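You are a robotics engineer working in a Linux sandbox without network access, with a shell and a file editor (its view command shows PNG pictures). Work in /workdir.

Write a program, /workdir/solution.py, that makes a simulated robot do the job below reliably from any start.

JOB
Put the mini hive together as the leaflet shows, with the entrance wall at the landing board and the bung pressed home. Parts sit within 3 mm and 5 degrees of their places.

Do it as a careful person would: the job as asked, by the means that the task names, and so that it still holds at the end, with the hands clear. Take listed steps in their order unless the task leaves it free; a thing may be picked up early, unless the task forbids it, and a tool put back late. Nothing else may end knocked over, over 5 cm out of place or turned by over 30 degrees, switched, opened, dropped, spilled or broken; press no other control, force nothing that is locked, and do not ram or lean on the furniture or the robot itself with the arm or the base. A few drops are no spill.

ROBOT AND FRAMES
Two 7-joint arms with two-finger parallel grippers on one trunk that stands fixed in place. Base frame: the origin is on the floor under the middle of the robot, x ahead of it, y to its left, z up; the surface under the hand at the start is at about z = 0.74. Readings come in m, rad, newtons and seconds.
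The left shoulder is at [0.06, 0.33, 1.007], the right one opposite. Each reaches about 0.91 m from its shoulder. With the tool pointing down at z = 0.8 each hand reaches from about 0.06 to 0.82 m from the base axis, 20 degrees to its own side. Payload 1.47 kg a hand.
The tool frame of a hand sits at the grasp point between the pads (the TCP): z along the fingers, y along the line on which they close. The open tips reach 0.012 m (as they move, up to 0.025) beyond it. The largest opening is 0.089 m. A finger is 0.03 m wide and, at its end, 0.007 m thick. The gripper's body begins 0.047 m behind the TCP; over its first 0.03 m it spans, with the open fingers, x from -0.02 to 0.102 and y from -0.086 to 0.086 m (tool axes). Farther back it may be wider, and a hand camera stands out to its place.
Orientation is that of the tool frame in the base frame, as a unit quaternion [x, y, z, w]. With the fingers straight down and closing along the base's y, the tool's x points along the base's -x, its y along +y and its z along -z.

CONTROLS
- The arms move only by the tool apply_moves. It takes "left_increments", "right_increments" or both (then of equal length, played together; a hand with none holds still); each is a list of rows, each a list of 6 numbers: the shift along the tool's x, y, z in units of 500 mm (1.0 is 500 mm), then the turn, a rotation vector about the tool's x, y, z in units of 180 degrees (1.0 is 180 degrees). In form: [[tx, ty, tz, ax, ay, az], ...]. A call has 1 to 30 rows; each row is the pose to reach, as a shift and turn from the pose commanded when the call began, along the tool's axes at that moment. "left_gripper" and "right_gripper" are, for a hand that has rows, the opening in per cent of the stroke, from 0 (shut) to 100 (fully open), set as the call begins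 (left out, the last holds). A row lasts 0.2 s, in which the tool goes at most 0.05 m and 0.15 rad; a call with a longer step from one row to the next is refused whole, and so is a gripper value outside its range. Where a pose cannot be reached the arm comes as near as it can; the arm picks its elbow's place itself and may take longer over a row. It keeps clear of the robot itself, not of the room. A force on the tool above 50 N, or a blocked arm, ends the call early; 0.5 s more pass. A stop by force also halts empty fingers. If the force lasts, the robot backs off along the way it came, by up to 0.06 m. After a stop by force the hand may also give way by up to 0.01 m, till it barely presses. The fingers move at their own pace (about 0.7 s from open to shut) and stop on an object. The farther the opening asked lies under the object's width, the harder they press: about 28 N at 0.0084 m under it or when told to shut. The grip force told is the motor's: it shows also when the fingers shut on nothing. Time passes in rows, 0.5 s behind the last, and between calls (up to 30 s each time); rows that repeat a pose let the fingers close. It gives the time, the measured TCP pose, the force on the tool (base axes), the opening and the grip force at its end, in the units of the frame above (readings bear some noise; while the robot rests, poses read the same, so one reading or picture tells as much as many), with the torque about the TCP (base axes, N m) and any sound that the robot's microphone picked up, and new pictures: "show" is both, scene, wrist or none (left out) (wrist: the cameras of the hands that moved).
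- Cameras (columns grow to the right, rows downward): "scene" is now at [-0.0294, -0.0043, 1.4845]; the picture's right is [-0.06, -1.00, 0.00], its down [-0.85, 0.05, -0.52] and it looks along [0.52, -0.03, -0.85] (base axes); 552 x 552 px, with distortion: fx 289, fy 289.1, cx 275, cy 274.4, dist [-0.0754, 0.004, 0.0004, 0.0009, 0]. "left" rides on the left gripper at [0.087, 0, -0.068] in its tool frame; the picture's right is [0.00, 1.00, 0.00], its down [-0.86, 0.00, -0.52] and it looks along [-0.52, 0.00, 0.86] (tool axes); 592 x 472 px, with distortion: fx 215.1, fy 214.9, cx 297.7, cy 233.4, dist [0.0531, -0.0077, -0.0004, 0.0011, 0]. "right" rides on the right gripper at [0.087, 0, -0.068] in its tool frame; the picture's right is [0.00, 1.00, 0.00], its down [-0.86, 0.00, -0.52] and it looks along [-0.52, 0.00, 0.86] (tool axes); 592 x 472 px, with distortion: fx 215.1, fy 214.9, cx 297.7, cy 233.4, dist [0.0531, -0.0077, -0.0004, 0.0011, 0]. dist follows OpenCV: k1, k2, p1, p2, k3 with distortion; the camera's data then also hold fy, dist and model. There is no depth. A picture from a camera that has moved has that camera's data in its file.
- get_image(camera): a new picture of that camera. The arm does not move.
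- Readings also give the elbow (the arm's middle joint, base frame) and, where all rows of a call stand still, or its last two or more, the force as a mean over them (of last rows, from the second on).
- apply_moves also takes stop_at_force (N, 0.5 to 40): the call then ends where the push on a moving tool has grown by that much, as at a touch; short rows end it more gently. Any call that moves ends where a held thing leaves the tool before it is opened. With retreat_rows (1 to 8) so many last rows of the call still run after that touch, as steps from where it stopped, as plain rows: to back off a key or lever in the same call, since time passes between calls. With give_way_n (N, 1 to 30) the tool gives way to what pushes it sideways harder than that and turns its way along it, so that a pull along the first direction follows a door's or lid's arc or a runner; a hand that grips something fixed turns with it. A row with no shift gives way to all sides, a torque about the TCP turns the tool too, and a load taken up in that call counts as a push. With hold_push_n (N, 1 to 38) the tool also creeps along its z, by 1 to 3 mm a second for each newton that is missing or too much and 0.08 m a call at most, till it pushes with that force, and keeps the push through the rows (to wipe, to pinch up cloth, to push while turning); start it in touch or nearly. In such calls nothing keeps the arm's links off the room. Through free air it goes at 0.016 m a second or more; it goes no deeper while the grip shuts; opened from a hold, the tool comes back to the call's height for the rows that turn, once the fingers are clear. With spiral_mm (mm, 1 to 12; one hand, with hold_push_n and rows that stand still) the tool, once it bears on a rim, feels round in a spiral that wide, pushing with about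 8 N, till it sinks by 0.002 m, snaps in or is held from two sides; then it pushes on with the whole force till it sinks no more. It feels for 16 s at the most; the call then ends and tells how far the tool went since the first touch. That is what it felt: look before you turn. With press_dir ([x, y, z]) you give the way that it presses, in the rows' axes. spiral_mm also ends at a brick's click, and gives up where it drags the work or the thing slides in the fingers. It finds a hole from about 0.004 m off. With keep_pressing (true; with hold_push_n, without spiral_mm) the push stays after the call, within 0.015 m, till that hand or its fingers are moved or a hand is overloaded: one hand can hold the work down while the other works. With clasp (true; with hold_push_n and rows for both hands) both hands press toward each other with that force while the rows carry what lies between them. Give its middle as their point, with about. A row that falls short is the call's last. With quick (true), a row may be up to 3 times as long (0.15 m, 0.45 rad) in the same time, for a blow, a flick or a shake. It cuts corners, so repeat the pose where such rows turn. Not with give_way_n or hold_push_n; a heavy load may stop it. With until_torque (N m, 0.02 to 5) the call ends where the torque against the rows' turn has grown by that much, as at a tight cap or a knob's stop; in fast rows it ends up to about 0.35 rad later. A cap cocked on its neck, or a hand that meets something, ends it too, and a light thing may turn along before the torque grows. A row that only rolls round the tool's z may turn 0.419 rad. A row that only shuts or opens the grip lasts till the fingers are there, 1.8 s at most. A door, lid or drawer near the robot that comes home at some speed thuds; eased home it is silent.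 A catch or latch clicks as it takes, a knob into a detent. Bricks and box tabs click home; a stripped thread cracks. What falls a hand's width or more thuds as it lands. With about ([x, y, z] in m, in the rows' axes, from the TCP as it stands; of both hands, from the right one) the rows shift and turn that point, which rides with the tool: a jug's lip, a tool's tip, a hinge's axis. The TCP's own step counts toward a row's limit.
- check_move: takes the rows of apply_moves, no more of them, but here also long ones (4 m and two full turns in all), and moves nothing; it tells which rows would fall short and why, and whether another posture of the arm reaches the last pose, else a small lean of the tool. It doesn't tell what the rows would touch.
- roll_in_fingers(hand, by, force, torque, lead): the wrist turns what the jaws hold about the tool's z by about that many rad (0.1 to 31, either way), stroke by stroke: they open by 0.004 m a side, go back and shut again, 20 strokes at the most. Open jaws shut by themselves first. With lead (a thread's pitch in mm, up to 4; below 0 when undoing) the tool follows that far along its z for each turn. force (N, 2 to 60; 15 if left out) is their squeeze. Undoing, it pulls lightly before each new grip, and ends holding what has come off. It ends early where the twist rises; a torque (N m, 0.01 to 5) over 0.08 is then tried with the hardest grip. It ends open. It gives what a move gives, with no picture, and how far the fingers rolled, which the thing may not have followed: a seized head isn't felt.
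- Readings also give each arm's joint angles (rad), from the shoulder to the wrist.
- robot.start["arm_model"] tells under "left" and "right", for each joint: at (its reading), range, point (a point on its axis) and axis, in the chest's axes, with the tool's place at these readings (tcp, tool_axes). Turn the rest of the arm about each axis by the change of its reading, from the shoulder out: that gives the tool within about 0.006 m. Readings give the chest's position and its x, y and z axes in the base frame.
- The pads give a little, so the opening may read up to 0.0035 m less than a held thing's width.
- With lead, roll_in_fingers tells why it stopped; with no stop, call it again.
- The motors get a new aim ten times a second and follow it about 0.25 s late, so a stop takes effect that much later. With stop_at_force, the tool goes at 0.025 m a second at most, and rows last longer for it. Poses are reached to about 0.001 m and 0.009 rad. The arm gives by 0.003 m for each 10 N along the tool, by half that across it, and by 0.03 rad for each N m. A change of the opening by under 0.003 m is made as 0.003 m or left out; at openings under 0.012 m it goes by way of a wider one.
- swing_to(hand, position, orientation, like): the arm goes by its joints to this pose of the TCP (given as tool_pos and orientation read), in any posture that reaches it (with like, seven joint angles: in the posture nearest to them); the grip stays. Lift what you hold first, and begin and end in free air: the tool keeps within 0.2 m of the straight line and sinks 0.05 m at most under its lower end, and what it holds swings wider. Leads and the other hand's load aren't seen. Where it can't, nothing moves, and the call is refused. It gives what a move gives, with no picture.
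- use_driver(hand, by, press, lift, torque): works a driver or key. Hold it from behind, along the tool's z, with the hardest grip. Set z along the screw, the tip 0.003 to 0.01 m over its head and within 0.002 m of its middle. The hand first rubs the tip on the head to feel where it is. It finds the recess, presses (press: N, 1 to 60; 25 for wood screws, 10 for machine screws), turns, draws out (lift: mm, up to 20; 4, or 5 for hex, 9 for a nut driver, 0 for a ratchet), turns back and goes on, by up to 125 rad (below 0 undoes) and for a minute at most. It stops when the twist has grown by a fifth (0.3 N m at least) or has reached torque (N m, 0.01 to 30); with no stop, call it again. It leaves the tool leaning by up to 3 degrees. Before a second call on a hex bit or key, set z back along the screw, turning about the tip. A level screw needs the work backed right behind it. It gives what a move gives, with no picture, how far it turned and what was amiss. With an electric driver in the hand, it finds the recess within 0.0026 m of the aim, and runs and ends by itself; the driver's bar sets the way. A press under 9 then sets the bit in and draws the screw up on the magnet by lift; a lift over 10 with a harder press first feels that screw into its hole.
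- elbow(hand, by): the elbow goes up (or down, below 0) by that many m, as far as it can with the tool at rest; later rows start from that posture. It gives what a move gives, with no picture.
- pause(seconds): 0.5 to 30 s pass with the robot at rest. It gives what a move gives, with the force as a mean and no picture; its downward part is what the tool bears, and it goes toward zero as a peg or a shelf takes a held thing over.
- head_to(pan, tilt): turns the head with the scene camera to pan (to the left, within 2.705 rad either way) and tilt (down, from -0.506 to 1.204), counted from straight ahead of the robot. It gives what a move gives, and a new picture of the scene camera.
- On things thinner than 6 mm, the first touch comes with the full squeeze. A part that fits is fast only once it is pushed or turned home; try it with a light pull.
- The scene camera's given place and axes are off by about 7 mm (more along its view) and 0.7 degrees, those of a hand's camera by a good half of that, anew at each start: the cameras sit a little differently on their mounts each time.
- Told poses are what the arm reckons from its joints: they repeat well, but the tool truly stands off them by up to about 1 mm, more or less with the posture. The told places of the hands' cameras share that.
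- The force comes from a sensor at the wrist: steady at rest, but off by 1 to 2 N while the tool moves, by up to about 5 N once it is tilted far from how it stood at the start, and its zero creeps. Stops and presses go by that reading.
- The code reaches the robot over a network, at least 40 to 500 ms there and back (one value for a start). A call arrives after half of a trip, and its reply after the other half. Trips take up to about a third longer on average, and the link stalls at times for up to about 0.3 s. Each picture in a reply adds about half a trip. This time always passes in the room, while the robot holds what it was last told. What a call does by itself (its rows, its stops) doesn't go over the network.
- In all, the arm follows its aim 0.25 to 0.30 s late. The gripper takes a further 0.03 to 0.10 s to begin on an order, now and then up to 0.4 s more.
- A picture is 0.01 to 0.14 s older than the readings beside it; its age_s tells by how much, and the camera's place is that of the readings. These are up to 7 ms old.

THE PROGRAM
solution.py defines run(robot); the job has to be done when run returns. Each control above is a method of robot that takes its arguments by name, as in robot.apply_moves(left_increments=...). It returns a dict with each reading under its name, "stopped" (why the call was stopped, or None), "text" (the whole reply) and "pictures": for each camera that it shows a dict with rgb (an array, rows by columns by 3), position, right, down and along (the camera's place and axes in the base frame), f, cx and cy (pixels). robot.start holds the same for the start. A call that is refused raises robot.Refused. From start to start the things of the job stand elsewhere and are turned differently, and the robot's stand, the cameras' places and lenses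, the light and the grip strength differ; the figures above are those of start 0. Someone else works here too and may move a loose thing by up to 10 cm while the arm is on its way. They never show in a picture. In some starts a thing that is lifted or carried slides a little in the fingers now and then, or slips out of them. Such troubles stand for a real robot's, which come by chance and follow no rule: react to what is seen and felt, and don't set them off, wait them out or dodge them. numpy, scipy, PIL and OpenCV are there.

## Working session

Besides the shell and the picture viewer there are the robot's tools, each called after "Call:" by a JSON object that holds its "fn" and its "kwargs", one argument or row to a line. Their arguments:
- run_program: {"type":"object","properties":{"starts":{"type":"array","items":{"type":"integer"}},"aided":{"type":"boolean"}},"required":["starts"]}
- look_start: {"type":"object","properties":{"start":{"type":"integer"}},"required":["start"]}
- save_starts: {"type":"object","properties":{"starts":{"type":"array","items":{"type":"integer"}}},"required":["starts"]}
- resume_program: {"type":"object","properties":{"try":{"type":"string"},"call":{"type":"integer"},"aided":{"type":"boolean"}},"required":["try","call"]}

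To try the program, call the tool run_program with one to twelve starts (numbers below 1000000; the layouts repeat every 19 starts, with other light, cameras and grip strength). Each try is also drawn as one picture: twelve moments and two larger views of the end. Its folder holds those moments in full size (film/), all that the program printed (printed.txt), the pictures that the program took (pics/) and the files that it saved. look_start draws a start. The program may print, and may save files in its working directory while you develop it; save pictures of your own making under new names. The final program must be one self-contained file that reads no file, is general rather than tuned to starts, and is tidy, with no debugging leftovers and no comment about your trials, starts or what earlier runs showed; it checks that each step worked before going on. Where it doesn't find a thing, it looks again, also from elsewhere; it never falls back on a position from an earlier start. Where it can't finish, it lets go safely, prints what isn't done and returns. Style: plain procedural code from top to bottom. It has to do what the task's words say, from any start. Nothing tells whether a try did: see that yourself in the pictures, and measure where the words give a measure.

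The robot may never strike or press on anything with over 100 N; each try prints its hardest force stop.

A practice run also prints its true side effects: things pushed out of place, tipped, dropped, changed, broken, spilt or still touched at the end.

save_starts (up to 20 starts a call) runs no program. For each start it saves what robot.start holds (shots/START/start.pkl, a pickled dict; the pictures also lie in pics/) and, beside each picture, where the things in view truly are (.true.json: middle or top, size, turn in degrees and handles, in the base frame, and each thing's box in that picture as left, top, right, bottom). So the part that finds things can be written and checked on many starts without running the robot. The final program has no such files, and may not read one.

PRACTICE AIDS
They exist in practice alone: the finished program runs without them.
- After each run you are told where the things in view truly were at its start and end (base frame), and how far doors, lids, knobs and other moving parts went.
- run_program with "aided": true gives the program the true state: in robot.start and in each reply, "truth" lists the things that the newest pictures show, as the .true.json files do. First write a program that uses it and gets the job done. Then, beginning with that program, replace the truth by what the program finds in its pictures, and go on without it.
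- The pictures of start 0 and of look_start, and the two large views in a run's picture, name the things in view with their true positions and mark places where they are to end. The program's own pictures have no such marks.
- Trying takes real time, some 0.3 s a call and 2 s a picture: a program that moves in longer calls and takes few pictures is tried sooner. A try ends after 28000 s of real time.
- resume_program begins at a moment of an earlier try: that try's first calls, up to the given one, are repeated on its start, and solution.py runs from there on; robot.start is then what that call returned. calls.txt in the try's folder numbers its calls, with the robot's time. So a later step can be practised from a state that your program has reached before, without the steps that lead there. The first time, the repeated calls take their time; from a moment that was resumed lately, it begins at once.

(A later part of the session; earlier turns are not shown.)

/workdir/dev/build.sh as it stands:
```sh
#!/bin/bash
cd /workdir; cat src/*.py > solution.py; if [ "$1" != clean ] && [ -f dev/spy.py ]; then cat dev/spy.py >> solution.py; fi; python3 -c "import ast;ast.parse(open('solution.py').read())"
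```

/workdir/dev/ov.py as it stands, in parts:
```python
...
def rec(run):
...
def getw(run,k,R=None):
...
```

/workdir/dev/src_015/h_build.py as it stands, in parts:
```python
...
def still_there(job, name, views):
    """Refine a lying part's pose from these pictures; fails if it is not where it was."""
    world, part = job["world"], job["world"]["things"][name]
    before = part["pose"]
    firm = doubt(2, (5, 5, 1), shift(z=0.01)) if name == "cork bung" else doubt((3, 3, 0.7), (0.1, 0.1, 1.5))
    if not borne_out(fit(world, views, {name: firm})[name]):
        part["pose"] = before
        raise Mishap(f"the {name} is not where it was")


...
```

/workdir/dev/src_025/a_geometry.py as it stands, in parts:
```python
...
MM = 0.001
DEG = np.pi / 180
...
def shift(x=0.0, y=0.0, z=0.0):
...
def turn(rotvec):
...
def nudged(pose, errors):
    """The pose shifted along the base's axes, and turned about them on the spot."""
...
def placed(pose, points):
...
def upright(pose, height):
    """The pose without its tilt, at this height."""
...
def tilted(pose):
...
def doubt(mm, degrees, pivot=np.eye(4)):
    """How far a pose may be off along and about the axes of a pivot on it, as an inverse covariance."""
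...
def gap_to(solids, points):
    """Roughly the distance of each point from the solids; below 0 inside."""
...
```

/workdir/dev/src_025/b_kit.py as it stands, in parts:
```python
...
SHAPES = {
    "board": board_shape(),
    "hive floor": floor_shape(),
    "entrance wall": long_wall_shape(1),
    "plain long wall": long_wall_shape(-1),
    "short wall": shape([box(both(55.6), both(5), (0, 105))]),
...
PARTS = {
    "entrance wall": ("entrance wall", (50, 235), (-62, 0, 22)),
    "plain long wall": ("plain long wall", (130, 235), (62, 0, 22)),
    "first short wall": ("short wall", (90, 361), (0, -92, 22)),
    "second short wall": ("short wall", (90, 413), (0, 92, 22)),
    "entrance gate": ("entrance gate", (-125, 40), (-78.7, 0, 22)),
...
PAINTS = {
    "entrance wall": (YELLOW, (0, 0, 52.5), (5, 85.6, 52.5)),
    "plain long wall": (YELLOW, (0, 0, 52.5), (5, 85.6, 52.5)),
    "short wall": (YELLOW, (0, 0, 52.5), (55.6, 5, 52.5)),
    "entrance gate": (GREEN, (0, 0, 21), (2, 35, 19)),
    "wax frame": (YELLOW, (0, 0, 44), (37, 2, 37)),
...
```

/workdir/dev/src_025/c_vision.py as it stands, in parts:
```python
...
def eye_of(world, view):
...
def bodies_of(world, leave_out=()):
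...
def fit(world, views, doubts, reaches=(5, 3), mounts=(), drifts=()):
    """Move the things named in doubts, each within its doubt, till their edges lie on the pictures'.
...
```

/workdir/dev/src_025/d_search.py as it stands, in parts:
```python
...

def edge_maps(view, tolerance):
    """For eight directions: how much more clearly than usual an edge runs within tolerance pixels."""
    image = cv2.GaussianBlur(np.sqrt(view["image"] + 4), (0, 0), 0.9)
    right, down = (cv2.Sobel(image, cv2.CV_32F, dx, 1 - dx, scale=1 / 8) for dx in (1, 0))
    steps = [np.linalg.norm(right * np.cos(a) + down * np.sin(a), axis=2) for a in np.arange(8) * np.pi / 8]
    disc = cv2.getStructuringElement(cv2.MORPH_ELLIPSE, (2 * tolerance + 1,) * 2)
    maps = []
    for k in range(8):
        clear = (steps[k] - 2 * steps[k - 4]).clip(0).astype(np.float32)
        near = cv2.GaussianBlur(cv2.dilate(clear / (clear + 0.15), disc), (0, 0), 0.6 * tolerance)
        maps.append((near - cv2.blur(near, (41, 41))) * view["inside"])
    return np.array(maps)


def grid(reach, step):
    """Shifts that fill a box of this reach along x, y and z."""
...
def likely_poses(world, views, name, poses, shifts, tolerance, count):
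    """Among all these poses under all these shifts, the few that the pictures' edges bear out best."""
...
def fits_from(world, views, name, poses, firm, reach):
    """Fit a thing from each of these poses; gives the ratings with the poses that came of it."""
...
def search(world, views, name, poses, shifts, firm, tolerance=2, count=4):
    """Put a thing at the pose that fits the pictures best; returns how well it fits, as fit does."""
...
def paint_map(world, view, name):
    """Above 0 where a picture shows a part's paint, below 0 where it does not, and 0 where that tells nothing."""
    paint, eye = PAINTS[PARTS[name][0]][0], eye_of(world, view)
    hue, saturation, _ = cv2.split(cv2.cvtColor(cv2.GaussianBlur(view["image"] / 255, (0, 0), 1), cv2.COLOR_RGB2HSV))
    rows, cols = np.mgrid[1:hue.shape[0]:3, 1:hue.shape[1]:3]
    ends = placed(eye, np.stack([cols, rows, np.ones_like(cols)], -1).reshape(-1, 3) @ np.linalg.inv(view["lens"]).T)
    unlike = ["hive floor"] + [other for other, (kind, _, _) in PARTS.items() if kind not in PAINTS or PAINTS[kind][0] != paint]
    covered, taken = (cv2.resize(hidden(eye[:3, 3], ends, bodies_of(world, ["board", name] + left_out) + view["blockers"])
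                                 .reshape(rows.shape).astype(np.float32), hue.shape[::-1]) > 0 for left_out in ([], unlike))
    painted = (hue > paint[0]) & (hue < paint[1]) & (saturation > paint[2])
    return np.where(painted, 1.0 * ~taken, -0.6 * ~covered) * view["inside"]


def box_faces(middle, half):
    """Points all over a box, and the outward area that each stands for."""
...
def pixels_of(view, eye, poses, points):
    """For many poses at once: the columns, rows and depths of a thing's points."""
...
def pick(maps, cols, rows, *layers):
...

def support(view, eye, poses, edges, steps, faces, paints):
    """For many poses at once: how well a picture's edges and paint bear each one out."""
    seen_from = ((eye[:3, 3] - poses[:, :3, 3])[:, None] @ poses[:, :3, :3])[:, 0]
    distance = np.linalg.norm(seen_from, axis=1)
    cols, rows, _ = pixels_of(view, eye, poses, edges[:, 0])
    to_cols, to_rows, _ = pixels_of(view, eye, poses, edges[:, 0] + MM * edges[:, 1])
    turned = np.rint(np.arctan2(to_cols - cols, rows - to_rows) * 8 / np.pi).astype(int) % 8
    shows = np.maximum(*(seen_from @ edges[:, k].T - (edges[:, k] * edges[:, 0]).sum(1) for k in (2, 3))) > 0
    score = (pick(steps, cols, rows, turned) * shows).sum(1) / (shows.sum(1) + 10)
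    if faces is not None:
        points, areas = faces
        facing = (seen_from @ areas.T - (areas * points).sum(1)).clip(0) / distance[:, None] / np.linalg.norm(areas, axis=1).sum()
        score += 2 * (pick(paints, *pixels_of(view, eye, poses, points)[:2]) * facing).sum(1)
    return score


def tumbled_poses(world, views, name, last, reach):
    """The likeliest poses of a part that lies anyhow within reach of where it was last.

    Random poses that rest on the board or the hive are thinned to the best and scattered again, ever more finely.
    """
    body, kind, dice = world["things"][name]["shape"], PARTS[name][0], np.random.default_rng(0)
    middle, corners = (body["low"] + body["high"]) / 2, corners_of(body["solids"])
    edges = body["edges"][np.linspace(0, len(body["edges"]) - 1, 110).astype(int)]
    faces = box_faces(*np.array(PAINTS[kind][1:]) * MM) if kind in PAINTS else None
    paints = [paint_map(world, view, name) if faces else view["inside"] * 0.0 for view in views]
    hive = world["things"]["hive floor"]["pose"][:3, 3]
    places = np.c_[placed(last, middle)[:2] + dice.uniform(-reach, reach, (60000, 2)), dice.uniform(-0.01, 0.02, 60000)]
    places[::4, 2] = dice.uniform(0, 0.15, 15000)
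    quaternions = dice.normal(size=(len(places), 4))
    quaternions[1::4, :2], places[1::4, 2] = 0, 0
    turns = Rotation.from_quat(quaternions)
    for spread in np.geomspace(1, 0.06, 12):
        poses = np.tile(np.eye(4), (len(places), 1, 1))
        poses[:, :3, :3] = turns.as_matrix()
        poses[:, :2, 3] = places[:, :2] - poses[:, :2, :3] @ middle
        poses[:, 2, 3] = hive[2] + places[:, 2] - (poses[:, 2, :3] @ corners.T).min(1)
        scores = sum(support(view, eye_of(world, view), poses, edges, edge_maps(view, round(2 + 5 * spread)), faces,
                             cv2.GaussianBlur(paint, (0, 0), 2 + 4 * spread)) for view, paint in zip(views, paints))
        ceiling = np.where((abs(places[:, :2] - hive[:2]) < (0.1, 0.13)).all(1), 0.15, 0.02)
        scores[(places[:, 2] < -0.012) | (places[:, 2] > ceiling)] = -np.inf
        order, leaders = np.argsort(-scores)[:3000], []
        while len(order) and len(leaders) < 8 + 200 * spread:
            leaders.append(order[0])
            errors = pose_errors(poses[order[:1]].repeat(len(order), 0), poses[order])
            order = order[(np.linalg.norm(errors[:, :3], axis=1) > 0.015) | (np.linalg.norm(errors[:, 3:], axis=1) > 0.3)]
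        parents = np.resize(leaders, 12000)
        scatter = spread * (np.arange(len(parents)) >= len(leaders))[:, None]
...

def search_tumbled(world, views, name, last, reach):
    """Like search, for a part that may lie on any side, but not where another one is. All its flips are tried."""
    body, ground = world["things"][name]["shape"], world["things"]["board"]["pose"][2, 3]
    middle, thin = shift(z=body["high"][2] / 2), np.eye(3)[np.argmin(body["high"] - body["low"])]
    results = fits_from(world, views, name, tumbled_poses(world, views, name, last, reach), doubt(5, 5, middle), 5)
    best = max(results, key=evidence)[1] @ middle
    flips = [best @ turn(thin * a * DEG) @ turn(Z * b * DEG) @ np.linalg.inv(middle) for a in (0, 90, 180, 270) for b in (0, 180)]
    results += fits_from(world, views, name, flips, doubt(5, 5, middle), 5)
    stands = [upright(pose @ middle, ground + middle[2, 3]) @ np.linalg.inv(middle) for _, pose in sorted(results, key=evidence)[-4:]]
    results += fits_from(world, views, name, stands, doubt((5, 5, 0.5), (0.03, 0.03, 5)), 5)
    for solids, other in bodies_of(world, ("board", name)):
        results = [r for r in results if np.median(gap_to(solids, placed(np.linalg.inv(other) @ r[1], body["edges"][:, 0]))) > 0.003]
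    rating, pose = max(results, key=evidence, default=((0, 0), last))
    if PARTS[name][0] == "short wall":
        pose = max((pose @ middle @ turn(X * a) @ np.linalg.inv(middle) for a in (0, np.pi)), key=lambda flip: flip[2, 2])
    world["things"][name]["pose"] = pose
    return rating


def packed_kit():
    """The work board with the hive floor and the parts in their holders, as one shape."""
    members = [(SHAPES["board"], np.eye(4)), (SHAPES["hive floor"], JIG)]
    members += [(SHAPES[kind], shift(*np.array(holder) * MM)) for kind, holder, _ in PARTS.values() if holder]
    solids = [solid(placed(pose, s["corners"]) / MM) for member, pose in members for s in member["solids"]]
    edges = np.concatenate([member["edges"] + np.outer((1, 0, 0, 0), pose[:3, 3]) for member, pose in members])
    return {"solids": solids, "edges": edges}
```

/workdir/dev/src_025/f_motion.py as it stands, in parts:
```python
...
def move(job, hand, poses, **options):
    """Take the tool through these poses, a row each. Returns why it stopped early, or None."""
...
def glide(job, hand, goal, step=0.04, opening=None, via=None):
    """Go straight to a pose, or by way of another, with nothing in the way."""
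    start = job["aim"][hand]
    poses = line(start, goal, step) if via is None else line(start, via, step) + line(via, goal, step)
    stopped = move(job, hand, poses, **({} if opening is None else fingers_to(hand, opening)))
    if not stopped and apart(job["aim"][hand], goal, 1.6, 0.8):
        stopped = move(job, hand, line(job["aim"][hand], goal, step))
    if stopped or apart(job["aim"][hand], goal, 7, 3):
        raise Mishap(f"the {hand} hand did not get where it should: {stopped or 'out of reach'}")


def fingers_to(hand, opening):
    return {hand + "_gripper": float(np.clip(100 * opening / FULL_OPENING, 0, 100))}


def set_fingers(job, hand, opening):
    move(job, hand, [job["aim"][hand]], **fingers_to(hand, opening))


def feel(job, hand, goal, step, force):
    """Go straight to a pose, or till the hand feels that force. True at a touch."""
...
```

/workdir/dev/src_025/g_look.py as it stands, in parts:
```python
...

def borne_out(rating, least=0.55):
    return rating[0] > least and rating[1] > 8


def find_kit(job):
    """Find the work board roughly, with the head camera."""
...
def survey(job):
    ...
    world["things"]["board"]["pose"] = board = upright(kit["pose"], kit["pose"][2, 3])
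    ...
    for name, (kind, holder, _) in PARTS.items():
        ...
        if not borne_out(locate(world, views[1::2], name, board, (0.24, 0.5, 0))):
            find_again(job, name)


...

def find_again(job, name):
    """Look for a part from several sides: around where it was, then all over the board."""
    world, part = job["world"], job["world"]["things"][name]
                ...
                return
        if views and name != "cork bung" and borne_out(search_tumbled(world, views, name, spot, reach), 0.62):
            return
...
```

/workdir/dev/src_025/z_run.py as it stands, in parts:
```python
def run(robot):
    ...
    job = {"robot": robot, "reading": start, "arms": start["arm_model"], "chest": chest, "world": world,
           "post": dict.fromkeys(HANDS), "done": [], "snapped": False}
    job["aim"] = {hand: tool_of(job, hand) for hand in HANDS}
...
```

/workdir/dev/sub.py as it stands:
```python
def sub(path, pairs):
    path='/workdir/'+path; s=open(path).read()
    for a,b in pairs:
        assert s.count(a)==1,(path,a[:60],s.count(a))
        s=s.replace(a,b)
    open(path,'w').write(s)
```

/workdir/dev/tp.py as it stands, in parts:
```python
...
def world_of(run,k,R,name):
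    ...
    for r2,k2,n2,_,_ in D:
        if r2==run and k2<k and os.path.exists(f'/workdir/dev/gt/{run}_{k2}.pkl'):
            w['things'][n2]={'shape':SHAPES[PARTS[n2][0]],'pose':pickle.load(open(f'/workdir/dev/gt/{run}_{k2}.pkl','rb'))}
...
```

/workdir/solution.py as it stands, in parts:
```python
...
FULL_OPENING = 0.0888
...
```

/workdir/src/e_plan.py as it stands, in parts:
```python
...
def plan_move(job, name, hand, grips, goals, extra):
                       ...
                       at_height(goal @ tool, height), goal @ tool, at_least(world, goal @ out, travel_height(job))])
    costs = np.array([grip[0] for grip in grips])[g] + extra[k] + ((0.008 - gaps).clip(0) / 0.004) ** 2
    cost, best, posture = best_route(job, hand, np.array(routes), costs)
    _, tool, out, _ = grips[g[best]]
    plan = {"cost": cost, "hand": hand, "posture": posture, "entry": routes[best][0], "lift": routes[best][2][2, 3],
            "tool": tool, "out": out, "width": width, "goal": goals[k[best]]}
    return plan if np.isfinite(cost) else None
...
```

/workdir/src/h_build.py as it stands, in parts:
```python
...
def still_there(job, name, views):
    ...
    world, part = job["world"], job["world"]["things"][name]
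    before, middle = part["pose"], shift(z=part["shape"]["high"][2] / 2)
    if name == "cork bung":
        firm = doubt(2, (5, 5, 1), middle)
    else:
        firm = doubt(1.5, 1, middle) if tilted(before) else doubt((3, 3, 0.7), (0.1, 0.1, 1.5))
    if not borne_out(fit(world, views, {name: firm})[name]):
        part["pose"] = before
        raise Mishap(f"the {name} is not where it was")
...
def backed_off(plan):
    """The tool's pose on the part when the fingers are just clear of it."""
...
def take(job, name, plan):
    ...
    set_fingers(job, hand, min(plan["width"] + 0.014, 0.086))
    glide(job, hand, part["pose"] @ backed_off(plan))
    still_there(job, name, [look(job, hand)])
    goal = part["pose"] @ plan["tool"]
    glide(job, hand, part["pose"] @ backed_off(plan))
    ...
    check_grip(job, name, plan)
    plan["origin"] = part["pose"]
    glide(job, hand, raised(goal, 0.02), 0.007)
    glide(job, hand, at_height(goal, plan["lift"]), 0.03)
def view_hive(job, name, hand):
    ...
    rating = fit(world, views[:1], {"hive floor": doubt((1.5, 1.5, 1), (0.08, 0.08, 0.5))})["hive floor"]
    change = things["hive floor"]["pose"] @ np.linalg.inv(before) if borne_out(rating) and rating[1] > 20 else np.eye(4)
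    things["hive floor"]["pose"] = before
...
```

```bash
cd /workdir; cat > /tmp/p2.py <<'EOF'
import sys; sys.path.insert(0,'/workdir/dev')
from sub import sub
sub('src/d_search.py',[
('''    paint, eye = PAINTS[PARTS[name][0]][0], eye_of(world, view)
''','''    if PARTS[name][0] not in PAINTS:
        return np.zeros(view["inside"].shape)
    paint, eye = PAINTS[PARTS[name][0]][0], eye_of(world, view)
'''),
('''def support(view, eye, poses, edges, steps, faces, paints):
    """For many poses at once: how well a picture's edges and paint bear each one out."""
    seen_from = ((eye[:3, 3] - poses[:, :3, 3])[:, None] @ poses[:, :3, :3])[:, 0]
    distance = np.linalg.norm(seen_from, axis=1)
    cols, rows, _ = pixels_of(view, eye, poses, edges[:, 0])
    to_cols, to_rows, _ = pixels_of(view, eye, poses, edges[:, 0] + MM * edges[:, 1])
    turned = np.rint(np.arctan2(to_cols - cols, rows - to_rows) * 8 / np.pi).astype(int) % 8
    shows = np.maximum(*(seen_from @ edges[:, k].T - (edges[:, k] * edges[:, 0]).sum(1) for k in (2, 3))) > 0
    score = (pick(steps, cols, rows, turned) * shows).sum(1) / (shows.sum(1) + 10)
    if faces is not None:
        points, areas = faces
        facing = (seen_from @ areas.T - (areas * points).sum(1)).clip(0) / distance[:, None] / np.linalg.norm(areas, axis=1).sum()
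        score += 2 * (pick(paints, *pixels_of(view, eye, poses, points)[:2]) * facing).sum(1)
    return score


def tumbled_poses(world, views, name, last, reach):
''','''def edge_support(view, eye, poses, edges, steps):
    """For many poses at once: how well a picture's edges bear each one out."""
    seen_from = np.linalg.inv(poses)[:, :3] @ eye[:, 3]
    cols, rows, _ = pixels_of(view, eye, poses, edges[:, 0])
    to_cols, to_rows, _ = pixels_of(view, eye, poses, edges[:, 0] + MM * edges[:, 1])
    turned = np.rint(np.arctan2(to_cols - cols, rows - to_rows) * 8 / np.pi).astype(int) % 8
    shows = np.maximum(*(seen_from @ edges[:, k].T - (edges[:, k] * edges[:, 0]).sum(1) for k in (2, 3))) > 0
    return (pick(steps, cols, rows, turned) * shows).sum(1) / (shows.sum(1) + 10)


def paint_support(view, eye, poses, kind, paint):
    """For many poses at once: how much of a part's paint a picture shows there, less what it lacks."""
    if kind not in PAINTS:
        return np.zeros(len(poses))
    points, areas = box_faces(*np.array(PAINTS[kind][1:]) * MM)
    seen_from = np.linalg.inv(poses)[:, :3] @ eye[:, 3]
    facing = (seen_from @ areas.T - (areas * points).sum(1)).clip(0) / np.linalg.norm(seen_from, axis=1, keepdims=True)
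    return 2 * (pick(paint, *pixels_of(view, eye, poses, points)[:2]) * facing).sum(1) / np.linalg.norm(areas, axis=1).sum()


def tumbled_poses(world, views, paints, name, last, reach):
'''),
('''    faces = box_faces(*np.array(PAINTS[kind][1:]) * MM) if kind in PAINTS else None
    paints = [paint_map(world, view, name) if faces else view["inside"] * 0.0 for view in views]
''',''),
('''        scores = sum(support(view, eye_of(world, view), poses, edges, edge_maps(view, round(2 + 5 * spread)), faces,
                             cv2.GaussianBlur(paint, (0, 0), 2 + 4 * spread)) for view, paint in zip(views, paints))
''','''        scores = np.zeros(len(poses))
        for view, paint in zip(views, paints):
            scores += edge_support(view, eye_of(world, view), poses, edges, edge_maps(view, round(2 + 5 * spread)))
            scores += paint_support(view, eye_of(world, view), poses, kind, cv2.GaussianBlur(paint, (0, 0), 2 + 4 * spread))
'''),
('''    results = fits_from(world, views, name, tumbled_poses(world, views, name, last, reach), doubt(5, 5, middle), 5)
''','''    kind, paints = PARTS[name][0], [paint_map(world, view, name) for view in views]
    results = fits_from(world, views, name, tumbled_poses(world, views, paints, name, last, reach), doubt(5, 5, middle), 5)
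'''),
('''    if PARTS[name][0] == "short wall":
        pose''','''    if kind == "short wall":
        pose'''),
])
EOF
python3 /tmp/p2.py; cat dev/T.py | head -20; cat > dev/pt.py <<'EOF'
from ov import *
import re
for d in sorted(sum((glob.glob(f'/workdir/runs/{a}*') for a in sys.argv[1:]),[])):
    run=d.split('/')[-1]; R=None
    for l in open(d+'/log.txt'):
        m=re.search(r'TUMBLED#(\d+) (.*) q([\d.]+) n(\d+).*TRUE (.*) \[(.*)\]',l)
        if not m: continue
        R=R or rec(run)
        try: w,vs,n=getw(run,int(m[1]),R)
        except Exception as e: print(run,'x',e); break
        name=m[2]; kind=PARTS[name][0]; p=w['things'][name]['pose']
        s=[paint_support(v,eye_of(w,v),p[None],kind,paint_map(w,v,name))[0] for v in vs]
        err=np.linalg.norm(np.array(m[6].split(),float))
        print(run[-7:],m[1],'%-16s'%kind,m[3],m[4],'OK ' if err<12 and m[5]==kind else 'BAD','%.2f'%np.mean(s),np.round(s,2))
EOF
cd dev; export OMP_NUM_THREADS=1 OPENBLAS_NUM_THREADS=1; python3 pt.py 025 023 018 | sort -k3,5 | cut -c1-90
```

```text
import glob,json,sys,pickle,time
import numpy as np
exec(''.join(open(f).read() for f in sorted(glob.glob('/workdir/src/*.py'))))
from cam import load
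from PIL import Image, ImageDraw
np.set_printoptions(precision=2,suppress=True,linewidth=170)
CAMT=np.eye(4); CAMT[:3,:3]=np.array([[0,1,0],[-0.8557,0,-0.5175],[-0.5175,0,0.8557]]).T; CAMT[:3,3]=0.087,0,-0.068
def V(path,opening=0.0888):
    cam=path.split('_')[-1][:-4]; v=new_view(load(path),cam); v['path']=path
    if cam!='scene': v['blockers']=[(gripper_solids(opening),v['told']@np.linalg.inv(CAMT))]
    return v
def W0(start):
    t={x['name']:x for x in json.load(open(f'/workdir/shots/{start%19}/pics/000_scene.true.json'))['things']}
    b=shift(*t['mini hive work board']['centre'][:2],0.75)
    th={'board':b,'hive floor':b@JIG}
    w={'things':{k:{'shape':SHAPES[k],'pose':p} for k,p in th.items()},'mount':{c:np.eye(4) for c in ('left','right','scene')},'truth':t}
    for n,(kind,h,_) in PARTS.items():
        p=b@shift(h[0]*MM,h[1]*MM,0) if h else shift(*t[n]['centre'][:2],t[n]['foot_top_z'][0])@turn(Z*(t[n]['yaw']+90)*DEG)
        w['things'][n]={'shape':SHAPES[kind],'pose':p}
    return w
start16 84 entrance gate    0.42 99 BAD 0.00 [0. 0. 0.]
start16 83 entrance gate    0.61 151 BAD 0.07 [0.07 0.06 0.08]
start16 85 entrance gate    0.61 94 BAD 0.00 [0. 0. 0.]
start16 86 entrance gate    0.61 45 BAD 0.00 [0. 0. 0.]
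_start9 72 entrance gate    0.64 110 OK  0.26 [0.18 0.3  0.29]
start16 76 entrance gate    0.64 75 OK  0.17 [0.14 0.2  0.18]
start11 68 entrance gate    0.68 109 OK  0.29 [0.22 0.33 0.31]
_start9 75 entrance gate    0.69 105 OK  0.25 [0.17 0.26 0.31]
_start8 68 entrance gate    0.72 77 OK  0.19 [0.2  0.22 0.16]
_start5 72 entrance gate    0.73 110 OK  0.22 [0.21 0.24 0.22]
_start2 73 entrance gate    0.76 76 OK  0.10 [0.02 0.05 0.25]
start33 72 entrance gate    0.80 190 OK  0.67 [0.68 0.66 0.68]
_start3 16 entrance wall    0.84 375 OK  0.14 [0.1  0.16 0.16]
start16 134 frame feeder     0.26 187 BAD -0.01 [-0.02  0.   -0.03]
start16 133 frame feeder     0.50 161 BAD 0.13 [0.11 0.14 0.15]
start16 135 frame feeder     0.52 152 BAD 0.27 [0.35 0.12 0.34]
start16 139 frame feeder     0.71 268 OK  0.29 [0.13 0.36 0.37]
start11 147 frame feeder     0.78 10 BAD 0.00 [0. 0. 0.]
_start8 162 frame feeder     0.81 287 OK  0.64 [0.65 0.63 0.62]
_start9 165 frame feeder     0.82 259 OK  0.28 [0.13 0.36 0.35]
start11 144 frame feeder     0.85 314 OK  0.14 [0.07 0.2  0.15]
_start2 162 frame feeder     0.87 330 OK  0.18 [0.1  0.13 0.31]
start27 141 frame feeder     0.88 326 OK  0.13 [0.01 0.2  0.17]
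start40 134 frame feeder     0.89 339 OK  0.17 [0.05 0.28 0.17]
_start5 146 frame feeder     0.90 329 OK  0.15 [0.05 0.22 0.18]
start16 136 frame feeder     0.91 326 OK  0.07 [0.08 0.1  0.02]
_start9 43 short wall       0.91 164 OK  0.19 [0.07 0.29 0.22]
_start9 95 wax frame        0.00 0 BAD -0.10 [-0.02 -0.15 -0.11]
_start2 95 wax frame        0.32 369 BAD 0.22 [0.49 0.15 0.03]
start16 128 wax frame        0.43 245 BAD -0.01 [-0.   -0.01 -0.03]
start16 108 wax frame        0.45 108 BAD 0.20 [-0.06  0.66  0.  ]
_start9 97 wax frame        0.51 135 BAD 0.22 [-0.04  0.69  0.  ]
_start2 93 wax frame        0.52 210 BAD 0.30 [0.15 0.33 0.42]
start16 130 wax frame        0.52 92 BAD 0.23 [-0.06  0.75  0.  ]
start16 107 wax frame        0.53 98 BAD 0.29 [0.   0.86 0.  ]
_start9 96 wax frame        0.56 214 BAD 0.32 [-0.    0.36  0.61]
start16 129 wax frame        0.57 105 BAD 0.24 [0.   0.73 0.  ]
start16 106 wax frame        0.58 107 BAD 0.13 [0.17 0.   0.22]
_start2 94 wax frame        0.59 211 BAD 0.14 [0.14 0.23 0.04]
_start9 98 wax frame        0.63 270 OK  0.23 [ 0.64 -0.24  0.28]
start11 128 wax frame        0.71 298 OK  0.13 [ 0.05 -0.07  0.42]
start16 125 wax frame        0.71 163 BAD 0.21 [0.46 0.14 0.04]
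_start8 84 wax frame        0.72 237 OK  0.14 [ 0.65 -0.48  0.25]
start16 131 wax frame        0.73 191 OK  0.00 [0. 0. 0.]
start16 89 wax frame        0.77 243 OK  0.20 [ 0.21  0.43 -0.06]
_start2 96 wax frame        0.78 275 OK  0.10 [ 0.21 -0.04  0.13]
_start2 129 wax frame        0.79 284 OK  0.07 [-0.07  0.05  0.22]
start16 109 wax frame        0.80 269 OK  0.28 [ 0.34 -0.06  0.56]
_start5 117 wax frame        0.81 263 OK  0.06 [-0.03 -0.01  0.22]
start11 126 wax frame        0.81 230 OK  0.15 [0.26 0.   0.2 ]
start11 88 wax frame        0.81 295 OK  0.12 [-0.07  0.21  0.21]
_start5 88 wax frame        0.82 271 OK  0.13 [-0.03  0.2   0.21]
_start1 108 wax frame        0.83 267 OK  0.15 [-0.02  0.2   0.29]
start47 85 wax frame        0.83 273 OK  0.12 [-0.02  0.2   0.19]
_start8 96 wax frame        0.84 275 OK  0.11 [-0.06  0.19  0.2 ]
start16 95 wax frame        0.85 218 OK  0.32 [0.48 0.34 0.15]
_start9 107 wax frame        0.86 268 OK  0.13 [-0.03  0.2   0.22]
_start9 136 wax frame        0.86 269 OK  0.15 [-0.02  0.23  0.26]
start11 117 wax frame        0.86 199 OK  0.19 [ 0.14  0.46 -0.05]
_start8 87 wax frame        0.87 288 OK  0.29 [ 0.76 -0.53  0.65]
start16 92 wax frame        0.87 226 OK  0.31 [0.45 0.36 0.14]
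_start8 125 wax frame        0.91 252 OK  0.45 [0.67 0.53 0.16]
_start8 146 wax frame        0.91 281 OK  0.67 [0.85 0.68 0.5 ]
_start8 137 wax frame        0.92 279 OK  0.66 [0.85 0.68 0.45]
_start8 140 wax frame        0.92 279 OK  0.63 [0.8  0.69 0.4 ]
_start8 143 wax frame        0.92 273 OK  0.70 [0.85 0.68 0.56]
_start8 128 wax frame        0.93 277 OK  0.61 [0.86 0.69 0.29]
_start8 131 wax frame        0.93 278 OK  0.66 [0.8  0.69 0.51]
_start8 134 wax frame        0.93 278 OK  0.67 [0.86 0.69 0.45]
start16 104 wax frame        0.93 152 OK  0.14 [0.13 0.   0.28]
```

```bash
cd /workdir; cat > /tmp/p3.py <<'EOF'
import sys; sys.path.insert(0,'/workdir/dev')
from sub import sub
s=open('/workdir/src/d_search.py').read()
a=s.index('def search_tumbled('); b=s.index('def packed_kit(')
s=s[:a]+'''def painted_fits(world, views, paints, name, poses, firm):
    """Like fits_from, with a little more for each fit that has the part's paint in it."""
    results = []
    for (share, amount), pose in fits_from(world, views, name, poses, firm, 5):
        painted = np.mean([paint_support(view, eye_of(world, view), pose[None], PARTS[name][0], paint) for view, paint in zip(views, paints)])
        results.append(((share + min(0.4 * painted, 0.08), amount), pose))
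    return results


def resting_doubt(name, pose):
    """How far a part may be from the pose in which it was seen at rest."""
    middle = shift(z=SHAPES[PARTS[name][0]]["high"][2] / 2)
    if name == "cork bung":
        return doubt(2, (5, 5, 1), middle)
    return doubt(1.5, 1, middle) if tilted(pose) else doubt((3, 3, 0.7), (0.1, 0.1, 1.5))


def search_tumbled(world, views, name, rested, spot, reach):
    """Find a part where it last rested, or else on any side within reach of a spot, but not where another part is."""
    part, ground = world["things"][name], world["things"]["board"]["pose"][2, 3]
    body, paints = part["shape"], [paint_map(world, view, name) for view in views]
    (rating, _), = painted_fits(world, views, paints, name, [rested], resting_doubt(name, rested))
    if borne_out(rating, 0.7, 30):
        return rating
    middle, thin = shift(z=body["high"][2] / 2), np.eye(3)[np.argmin(body["high"] - body["low"])]
    results = painted_fits(world, views, paints, name, tumbled_poses(world, views, paints, name, spot, reach), doubt(5, 5, middle))
    best = max(results, key=evidence)[1] @ middle
    flips = [best @ turn(thin * a * DEG) @ turn(Z * b * DEG) @ np.linalg.inv(middle) for a in (0, 90, 180, 270) for b in (0, 180)]
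    results += painted_fits(world, views, paints, name, flips, doubt(5, 5, middle))
    stands = [upright(pose @ middle, ground + middle[2, 3]) @ np.linalg.inv(middle) for _, pose in sorted(results, key=evidence)[-4:]]
    results += painted_fits(world, views, paints, name, stands, doubt((5, 5, 0.5), (0.03, 0.03, 5)))
    for solids, other in bodies_of(world, ("board", name)):
        results = [r for r in results if np.median(gap_to(solids, placed(np.linalg.inv(other) @ r[1], body["edges"][:, 0]))) > 0.003]
    rating, part["pose"] = max(results, key=evidence, default=((0, 0), spot))
    if PARTS[name][0] == "short wall" and part["pose"][2, 2] < 0:
        part["pose"] = part["pose"] @ middle @ turn(X * np.pi) @ np.linalg.inv(middle)
    return rating


'''+s[b:]
open('/workdir/src/d_search.py','w').write(s)
sub('src/d_search.py',[
('''def tumbled_poses(world, views, paints, name, last, reach):
    """The likeliest poses of a part that lies anyhow within reach of where it was last.''','''def tumbled_poses(world, views, paints, name, spot, reach):
    """The likeliest poses of a part that lies anyhow within reach of a spot.'''),
('placed(last, middle)[:2]','spot[:2, 3]'),
('''def edge_maps(''','''def borne_out(rating, share=0.55, amount=8):
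    return rating[0] > share and rating[1] > amount


def edge_maps('''),
])
sub('src/g_look.py',[
('''def borne_out(rating, least=0.55):
    return rating[0] > least and rating[1] > 8


''',''),
('''            find_again(job, name)
''','''            find_again(job, name, board)
'''),
('''def find_again(job, name):
    """Look for a part from several sides: around where it was, then all over the board."""''','''def find_again(job, name, rested):
    """Look for a part from several sides: around where it was last, then all over the board."""'''),
('borne_out(search_tumbled(world, views, name, spot, reach), 0.62)','borne_out(search_tumbled(world, views, name, rested, spot, reach), 0.66, 30)'),
])
sub('src/h_build.py',[
('''    before, middle = part["pose"], shift(z=part["shape"]["high"][2] / 2)
    if name == "cork bung":
        firm = doubt(2, (5, 5, 1), middle)
    else:
        firm = doubt(1.5, 1, middle) if tilted(before) else doubt((3, 3, 0.7), (0.1, 0.1, 1.5))
    if not borne_out(fit(world, views, {name: firm})[name]):
''','''    before = part["pose"]
    if not borne_out(fit(world, views, {name: resting_doubt(name, before)})[name]):
'''),
('if borne_out(rating) and rating[1] > 20 else','if borne_out(rating, amount=20) else'),
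('''    glide(job, hand, part["pose"] @ backed_off(plan))
    if feel(''','''    glide(job, hand, part["pose"] @ backed_off(plan))
    job["balked"].append(goal)
    if feel('''),
('''    plan["origin"] = part["pose"]
''','''    job["balked"].pop()
    plan["origin"] = part["pose"]
'''),
])
sub('src/e_plan.py',[
('''    costs = np.array([grip[0] for grip in grips])[g] + extra[k] + ((0.008 - gaps).clip(0) / 0.004) ** 2
''','''    costs = np.array([grip[0] for grip in grips])[g] + extra[k] + ((0.008 - gaps).clip(0) / 0.004) ** 2
    for balked in job["balked"]:
        offsets = (lies @ tools[g] - balked)[:, :3]
        costs += 12 * (np.linalg.norm(offsets[..., 3], axis=1) < 0.012) * (np.linalg.norm(offsets[..., 2], axis=1) < 0.25)
'''),
])
sub('src/z_run.py',[('''"done": [], "snapped": False}''','''"done": [], "balked": [], "snapped": False}''')])
EOF
python3 /tmp/p3.py; grep -n "mkjob" -A12 dev/plantest.py | head -40; grep -n "opening=" src/*.py
```

```text
12:def mkjob(s):
13-    st=pickle.load(open(f'/workdir/shots/{s}/start.pkl','rb'))
14-    job={'arms':st['arm_model'],'chest':shift(*st['chest position']),'reading':st,'world':W0(s),'post':dict.fromkeys(HANDS),'snapped':False,'swings':0}
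15-    job['robot']=Fake(job); job['aim']={h:tool_of(job,h) for h in HANDS}; return job
16-if __name__=='__main__':
17-  for s in map(int,sys.argv[1:]):
18:    job=mkjob(s); w=job['world']; t=w['truth']['cork bung']
19-    if t['tilt']>0: w['things']['cork bung']['pose']=shift(*t['centre'])@turn(-Y*t['tilt']*DEG)@shift(z=-0.0095)
20-    out='%2d %s '%(s,w['things']['board']['pose'][:2,3]); t0=time.time()
21-    take_turn(job,'left')
22-    for n in PARTS:
23-        job['swings']=0
24-        try: p=make_plan(job,n)
25-        except Mishap as m: out+=' NONE'; p=None
26-        if p:
27-            T=w['things'][n]['pose']@p['tool']; h=p['hand']
28-            seat=seats_of(w,n)[0]@p['swivel']; travel(job,h,p['entry'],p['posture']); glide(job,h,at_least(w,seat@p['tool'],0.22))
29-            out+=' %s%s%.0f/%.0f%s'%(h[0].upper(),'' if job['post'][OTHER[h]]=='watching' else '!',p['cost'],np.degrees(np.arccos(-T[2,2].clip(-1,1))),'s'*job['swings'])
30-        w['things'][n]['pose']=seats_of(w,n)[0]
src/f_motion.py:39:def glide(job, hand, goal, step=0.04, opening=None, via=None):
```

```bash
cd /workdir; cat > /tmp/p4.py <<'EOF'
import sys; sys.path.insert(0,'/workdir/dev')
from sub import sub
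sub('src/f_motion.py',[
('step=0.04, opening=None, via=None','step=0.04, via=None'),
('''move(job, hand, poses, **({} if opening is None else fingers_to(hand, opening)))''','move(job, hand, poses)'),
('''def fingers_to(hand, opening):
    return {hand + "_gripper": float(np.clip(100 * opening / FULL_OPENING, 0, 100))}


''',''),
('**fingers_to(hand, opening))','**{hand + "_gripper": float(np.clip(100 * opening / FULL_OPENING, 0, 100))})'),
])
sub('dev/plantest.py',[("'snapped':False,","'snapped':False,'done':[],'balked':[],")])
EOF
python3 /tmp/p4.py; dev/build.sh; python3 -m pyflakes solution.py 2>&1 | head; cd dev; export OMP_NUM_THREADS=1 OPENBLAS_NUM_THREADS=1; cat > tt.py <<'EOF'
from ov import *
for a in sys.argv[1:]:
    run,k=a.split(':'); R=rec(run); w,vs,n=getw(run,int(k),R); name=n[0]; p=w['things'][name]['pose'].copy(); t=time.time()
    rested=w['things']['board']['pose']@shift(*np.array(PARTS[name][1])*MM)
    r=search_tumbled(w,vs,name,rested,upright(p,0.75),0.15); q=w['things'][name]['pose']; sh=w['things'][name]['shape']; c=placed(q,(sh['low']+sh['high'])/2)
    tr=min((x for x in R[int(k)]['truth'] if 'centre' in x),key=lambda x:np.linalg.norm(c-x['centre']))
    print(a,name,'q%.2f n%d'%r,tr['name'],((c-tr['centre'])*1e3).round(1),'tilt %.0f'%np.degrees(np.arccos(q[2,2].clip(-1,1))),tr.get('tilt'),'%.0fs'%(time.time()-t),flush=True)
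EOF
python3 tt.py 025_start2:93 025_start2:73 025_start16:83 025_start16:76 & python3 tt.py 025_start9:95 025_start9:72 025_start8:84 025_start11:68; wait
```

```text
python3.13: No module named pyflakes
025_start2:93 first wax frame q0.87 n273 wax frame [ 0.8 -0.3  0. ] tilt 0 0 1s
025_start2:73 entrance gate q0.80 n76 entrance gate [-0.5 -0.3  0.5] tilt 0 0 1s
025_start9:95 first wax frame q0.00 n0 wax frame [ 9.8 35.   0. ] tilt 0 0 14s
025_start16:83 entrance gate q0.71 n113 entrance gate [ 0.2 -2.6  6.5] tilt 41 0 13s
025_start16:76 entrance gate q0.70 n75 entrance gate [ 0.1 -0.7 -0.2] tilt 0 0 1s
025_start9:72 entrance gate q0.73 n107 entrance gate [ 0.7 -0.3 -1.2] tilt 0 0 16s
025_start8:84 first wax frame q0.89 n249 wax frame [ 1.1 -0.9 -0.5] tilt 90 90 20s
025_start11:68 entrance gate q0.76 n132 entrance gate [-1.6  1.3  0.9] tilt 0 0 20s
```

```bash
cd /workdir/dev; export OMP_NUM_THREADS=1 OPENBLAS_NUM_THREADS=1; cat > pt2.py <<'EOF'
from ov import *
import re
for d in sorted(sum((glob.glob(f'/workdir/runs/{a}*') for a in sys.argv[1:]),[])):
    run=d.split('/')[-1]; R=None
    for l in open(d+'/log.txt'):
        m=re.search(r'TUMBLED#(\d+) (.*) q([\d.]+) n(\d+).*TRUE (.*) \[(.*)\]',l)
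        if not m or not PARTS[m[2]][1]: continue
        R=R or rec(run); w,vs,n=getw(run,int(m[1]),R); name=m[2]; kind=PARTS[name][0]
        rested=w['things']['board']['pose']@shift(*np.array(PARTS[name][1])*MM)
        (r,q),=painted_fits(w,vs,[paint_map(w,v,name) for v in vs],name,[rested],resting_doubt(name,rested))
        sh=SHAPES[kind]; c=placed(q,(sh['low']+sh['high'])/2)
        tr=min((x for x in R[int(m[1])]['truth'] if 'centre' in x and x['name']==kind),key=lambda x:np.linalg.norm(c-x['centre']),default=None)
        if r[0]>0.4 and r[1]>30 and tr: print('%.2f %3d'%r,run[-7:],m[1],'%-14s'%kind,'err %.0f tilt %s'%(np.linalg.norm(c-tr['centre'])*1e3,tr.get('tilt')))
EOF
python3 pt2.py 025 023 018 | sort | cut -c1-90
```

```text
0.41 322 start16 136 frame feeder   err 9 tilt 13
0.42 237 start16 125 wax frame      err 25 tilt 65
0.42 265 start16 92 wax frame      err 42 tilt 69
0.43 307 start16 133 frame feeder   err 9 tilt 13
0.44 242 start16 106 wax frame      err 43 tilt 64
0.44 278 start16 95 wax frame      err 44 tilt 69
0.46 257 start16 131 wax frame      err 24 tilt 54
0.47 227 start16 128 wax frame      err 21 tilt 54
0.47 267 start16 89 wax frame      err 25 tilt 31
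0.48 337 start16 135 frame feeder   err 10 tilt 13
0.49  78 start11 68 entrance gate  err 35 tilt 0
0.49  80 _start9 72 entrance gate  err 14 tilt 0
0.49  80 _start9 75 entrance gate  err 13 tilt 0
0.50 327 start11 144 frame feeder   err 7 tilt 11
0.51  79 _start5 72 entrance gate  err 19 tilt 0
0.61  81 start33 72 entrance gate  err 76 tilt 48
0.65 323 _start5 146 frame feeder   err 11 tilt 0
0.69  77 start16 83 entrance gate  err 1 tilt 0
0.70  75 start16 76 entrance gate  err 1 tilt 0
0.72 268 _start1 108 wax frame      err 9 tilt 0
0.72 273 start47 85 wax frame      err 8 tilt 0
0.79  77 _start8 68 entrance gate  err 1 tilt 1
0.80  76 _start2 73 entrance gate  err 1 tilt 0
0.81  81 start16 85 entrance gate  err 1 tilt 0
0.82  49 start16 84 entrance gate  err 1 tilt 0
0.82  71 start16 86 entrance gate  err 2 tilt 0
0.82 268 _start2 129 wax frame      err 0 tilt 0
0.82 275 _start2 96 wax frame      err 1 tilt 0
0.83 263 _start5 117 wax frame      err 1 tilt 0
0.86 294 start11 88 wax frame      err 1 tilt 0
0.87 270 _start5 88 wax frame      err 1 tilt 0
0.87 273 _start2 93 wax frame      err 1 tilt 0
0.90 375 _start3 16 entrance wall  err 1 tilt 0
0.92 260 _start9 136 wax frame      err 1 tilt 0
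0.93 326 start27 141 frame feeder   err 0 tilt 0
0.95 339 start40 134 frame feeder   err 1 tilt 0
```

```bash
cd /workdir; cat > /tmp/p5.py <<'EOF'
import sys; sys.path.insert(0,'/workdir/dev')
from sub import sub
sub('src/d_search.py',[
('''    (rating, _), = painted_fits(world, views, paints, name, [rested], resting_doubt(name, rested))
    if borne_out(rating, 0.7, 30):
        return rating
''','''    near = likely_poses(world, views, name, [nudged(rested, np.r_[0 * Z, Z * a * DEG]) for a in (-4, 0, 4)], grid((0.03, 0.03, 0), 0.002), 2, 3)
    rating, part["pose"] = max(painted_fits(world, views, paints, name, near, resting_doubt(name, rested)), key=evidence)
    if borne_out(rating, 0.68, 30):
        return rating
'''),
('"""Find a part where it last rested,','"""Find a part near where it last rested,'),
])
sub('dev/pt2.py',[('''        (r,q),=painted_fits(w,vs,[paint_map(w,v,name) for v in vs],name,[rested],resting_doubt(name,rested))
''','''        near = likely_poses(w, vs, name, [nudged(rested, np.r_[0 * Z, Z * a * DEG]) for a in (-4, 0, 4)], grid((0.03, 0.03, 0), 0.002), 2, 3)
        r,q=max(painted_fits(w,vs,[paint_map(w,v,name) for v in vs],name,near,resting_doubt(name,rested)),key=evidence)
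'''),('r[0]>0.4','r[0]>0.5')])
EOF
python3 /tmp/p5.py; cd dev;  export OMP_NUM_THREADS=1 OPENBLAS_NUM_THREADS=1; python3 pt2.py 025 023 018 | sort | cut -c1-90
```

```text
0.51  43 _start2 95 wax frame      err 23 tilt 0
0.51 253 start16 89 wax frame      err 8 tilt 31
0.53 250 start16 92 wax frame      err 47 tilt 69
0.57 245 start16 95 wax frame      err 39 tilt 69
0.57 248 start16 128 wax frame      err 14 tilt 36
0.58  98 start16 85 entrance gate  err 3 tilt 0
0.60  76 start16 84 entrance gate  err 6 tilt 0
0.65 405 start16 135 frame feeder   err 11 tilt 13
0.66  86 start33 72 entrance gate  err 71 tilt 48
0.66 350 start11 144 frame feeder   err 9 tilt 11
0.67 318 start16 133 frame feeder   err 12 tilt 13
0.68 319 start16 136 frame feeder   err 12 tilt 13
0.69  77 start16 83 entrance gate  err 1 tilt 0
0.70  75 start16 76 entrance gate  err 1 tilt 0
0.72  37 start16 134 frame feeder   err 4 tilt 13
0.72 110 _start9 72 entrance gate  err 0 tilt 0
0.73 110 _start9 75 entrance gate  err 1 tilt 0
0.76 109 start11 68 entrance gate  err 2 tilt 0
0.79  77 _start8 68 entrance gate  err 1 tilt 1
0.80  76 _start2 73 entrance gate  err 1 tilt 0
0.81 110 _start5 72 entrance gate  err 1 tilt 0
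0.82  71 start16 86 entrance gate  err 2 tilt 0
0.82 268 _start2 129 wax frame      err 0 tilt 0
0.82 275 _start2 96 wax frame      err 1 tilt 0
0.83 263 _start5 117 wax frame      err 1 tilt 0
0.86 294 start11 88 wax frame      err 1 tilt 0
0.87 270 _start5 88 wax frame      err 1 tilt 0
0.87 273 _start2 93 wax frame      err 1 tilt 0
0.88 272 start47 85 wax frame      err 2 tilt 0
0.89 267 _start1 108 wax frame      err 2 tilt 0
0.90 375 _start3 16 entrance wall  err 1 tilt 0
0.92 260 _start9 136 wax frame      err 1 tilt 0
0.94 326 start27 141 frame feeder   err 0 tilt 0
0.94 330 _start2 162 frame feeder   err 1 tilt 0
0.95 328 _start5 146 frame feeder   err 1 tilt 0
0.96 339 start40 134 frame feeder   err 1 tilt 0
```

```bash
cd /workdir; cat > /tmp/p6.py <<'EOF'
import sys; sys.path.insert(0,'/workdir/dev')
from sub import sub
sub('src/d_search.py',[
('''    if borne_out(rating, 0.68, 30):
        return rating
''','''    if borne_out(rating, 0.68 if name == "entrance gate" else 0.78, 30):
        return rating
'''),
])
EOF
python3 /tmp/p6.py; dev/build.sh
```

```text
(no output)
```

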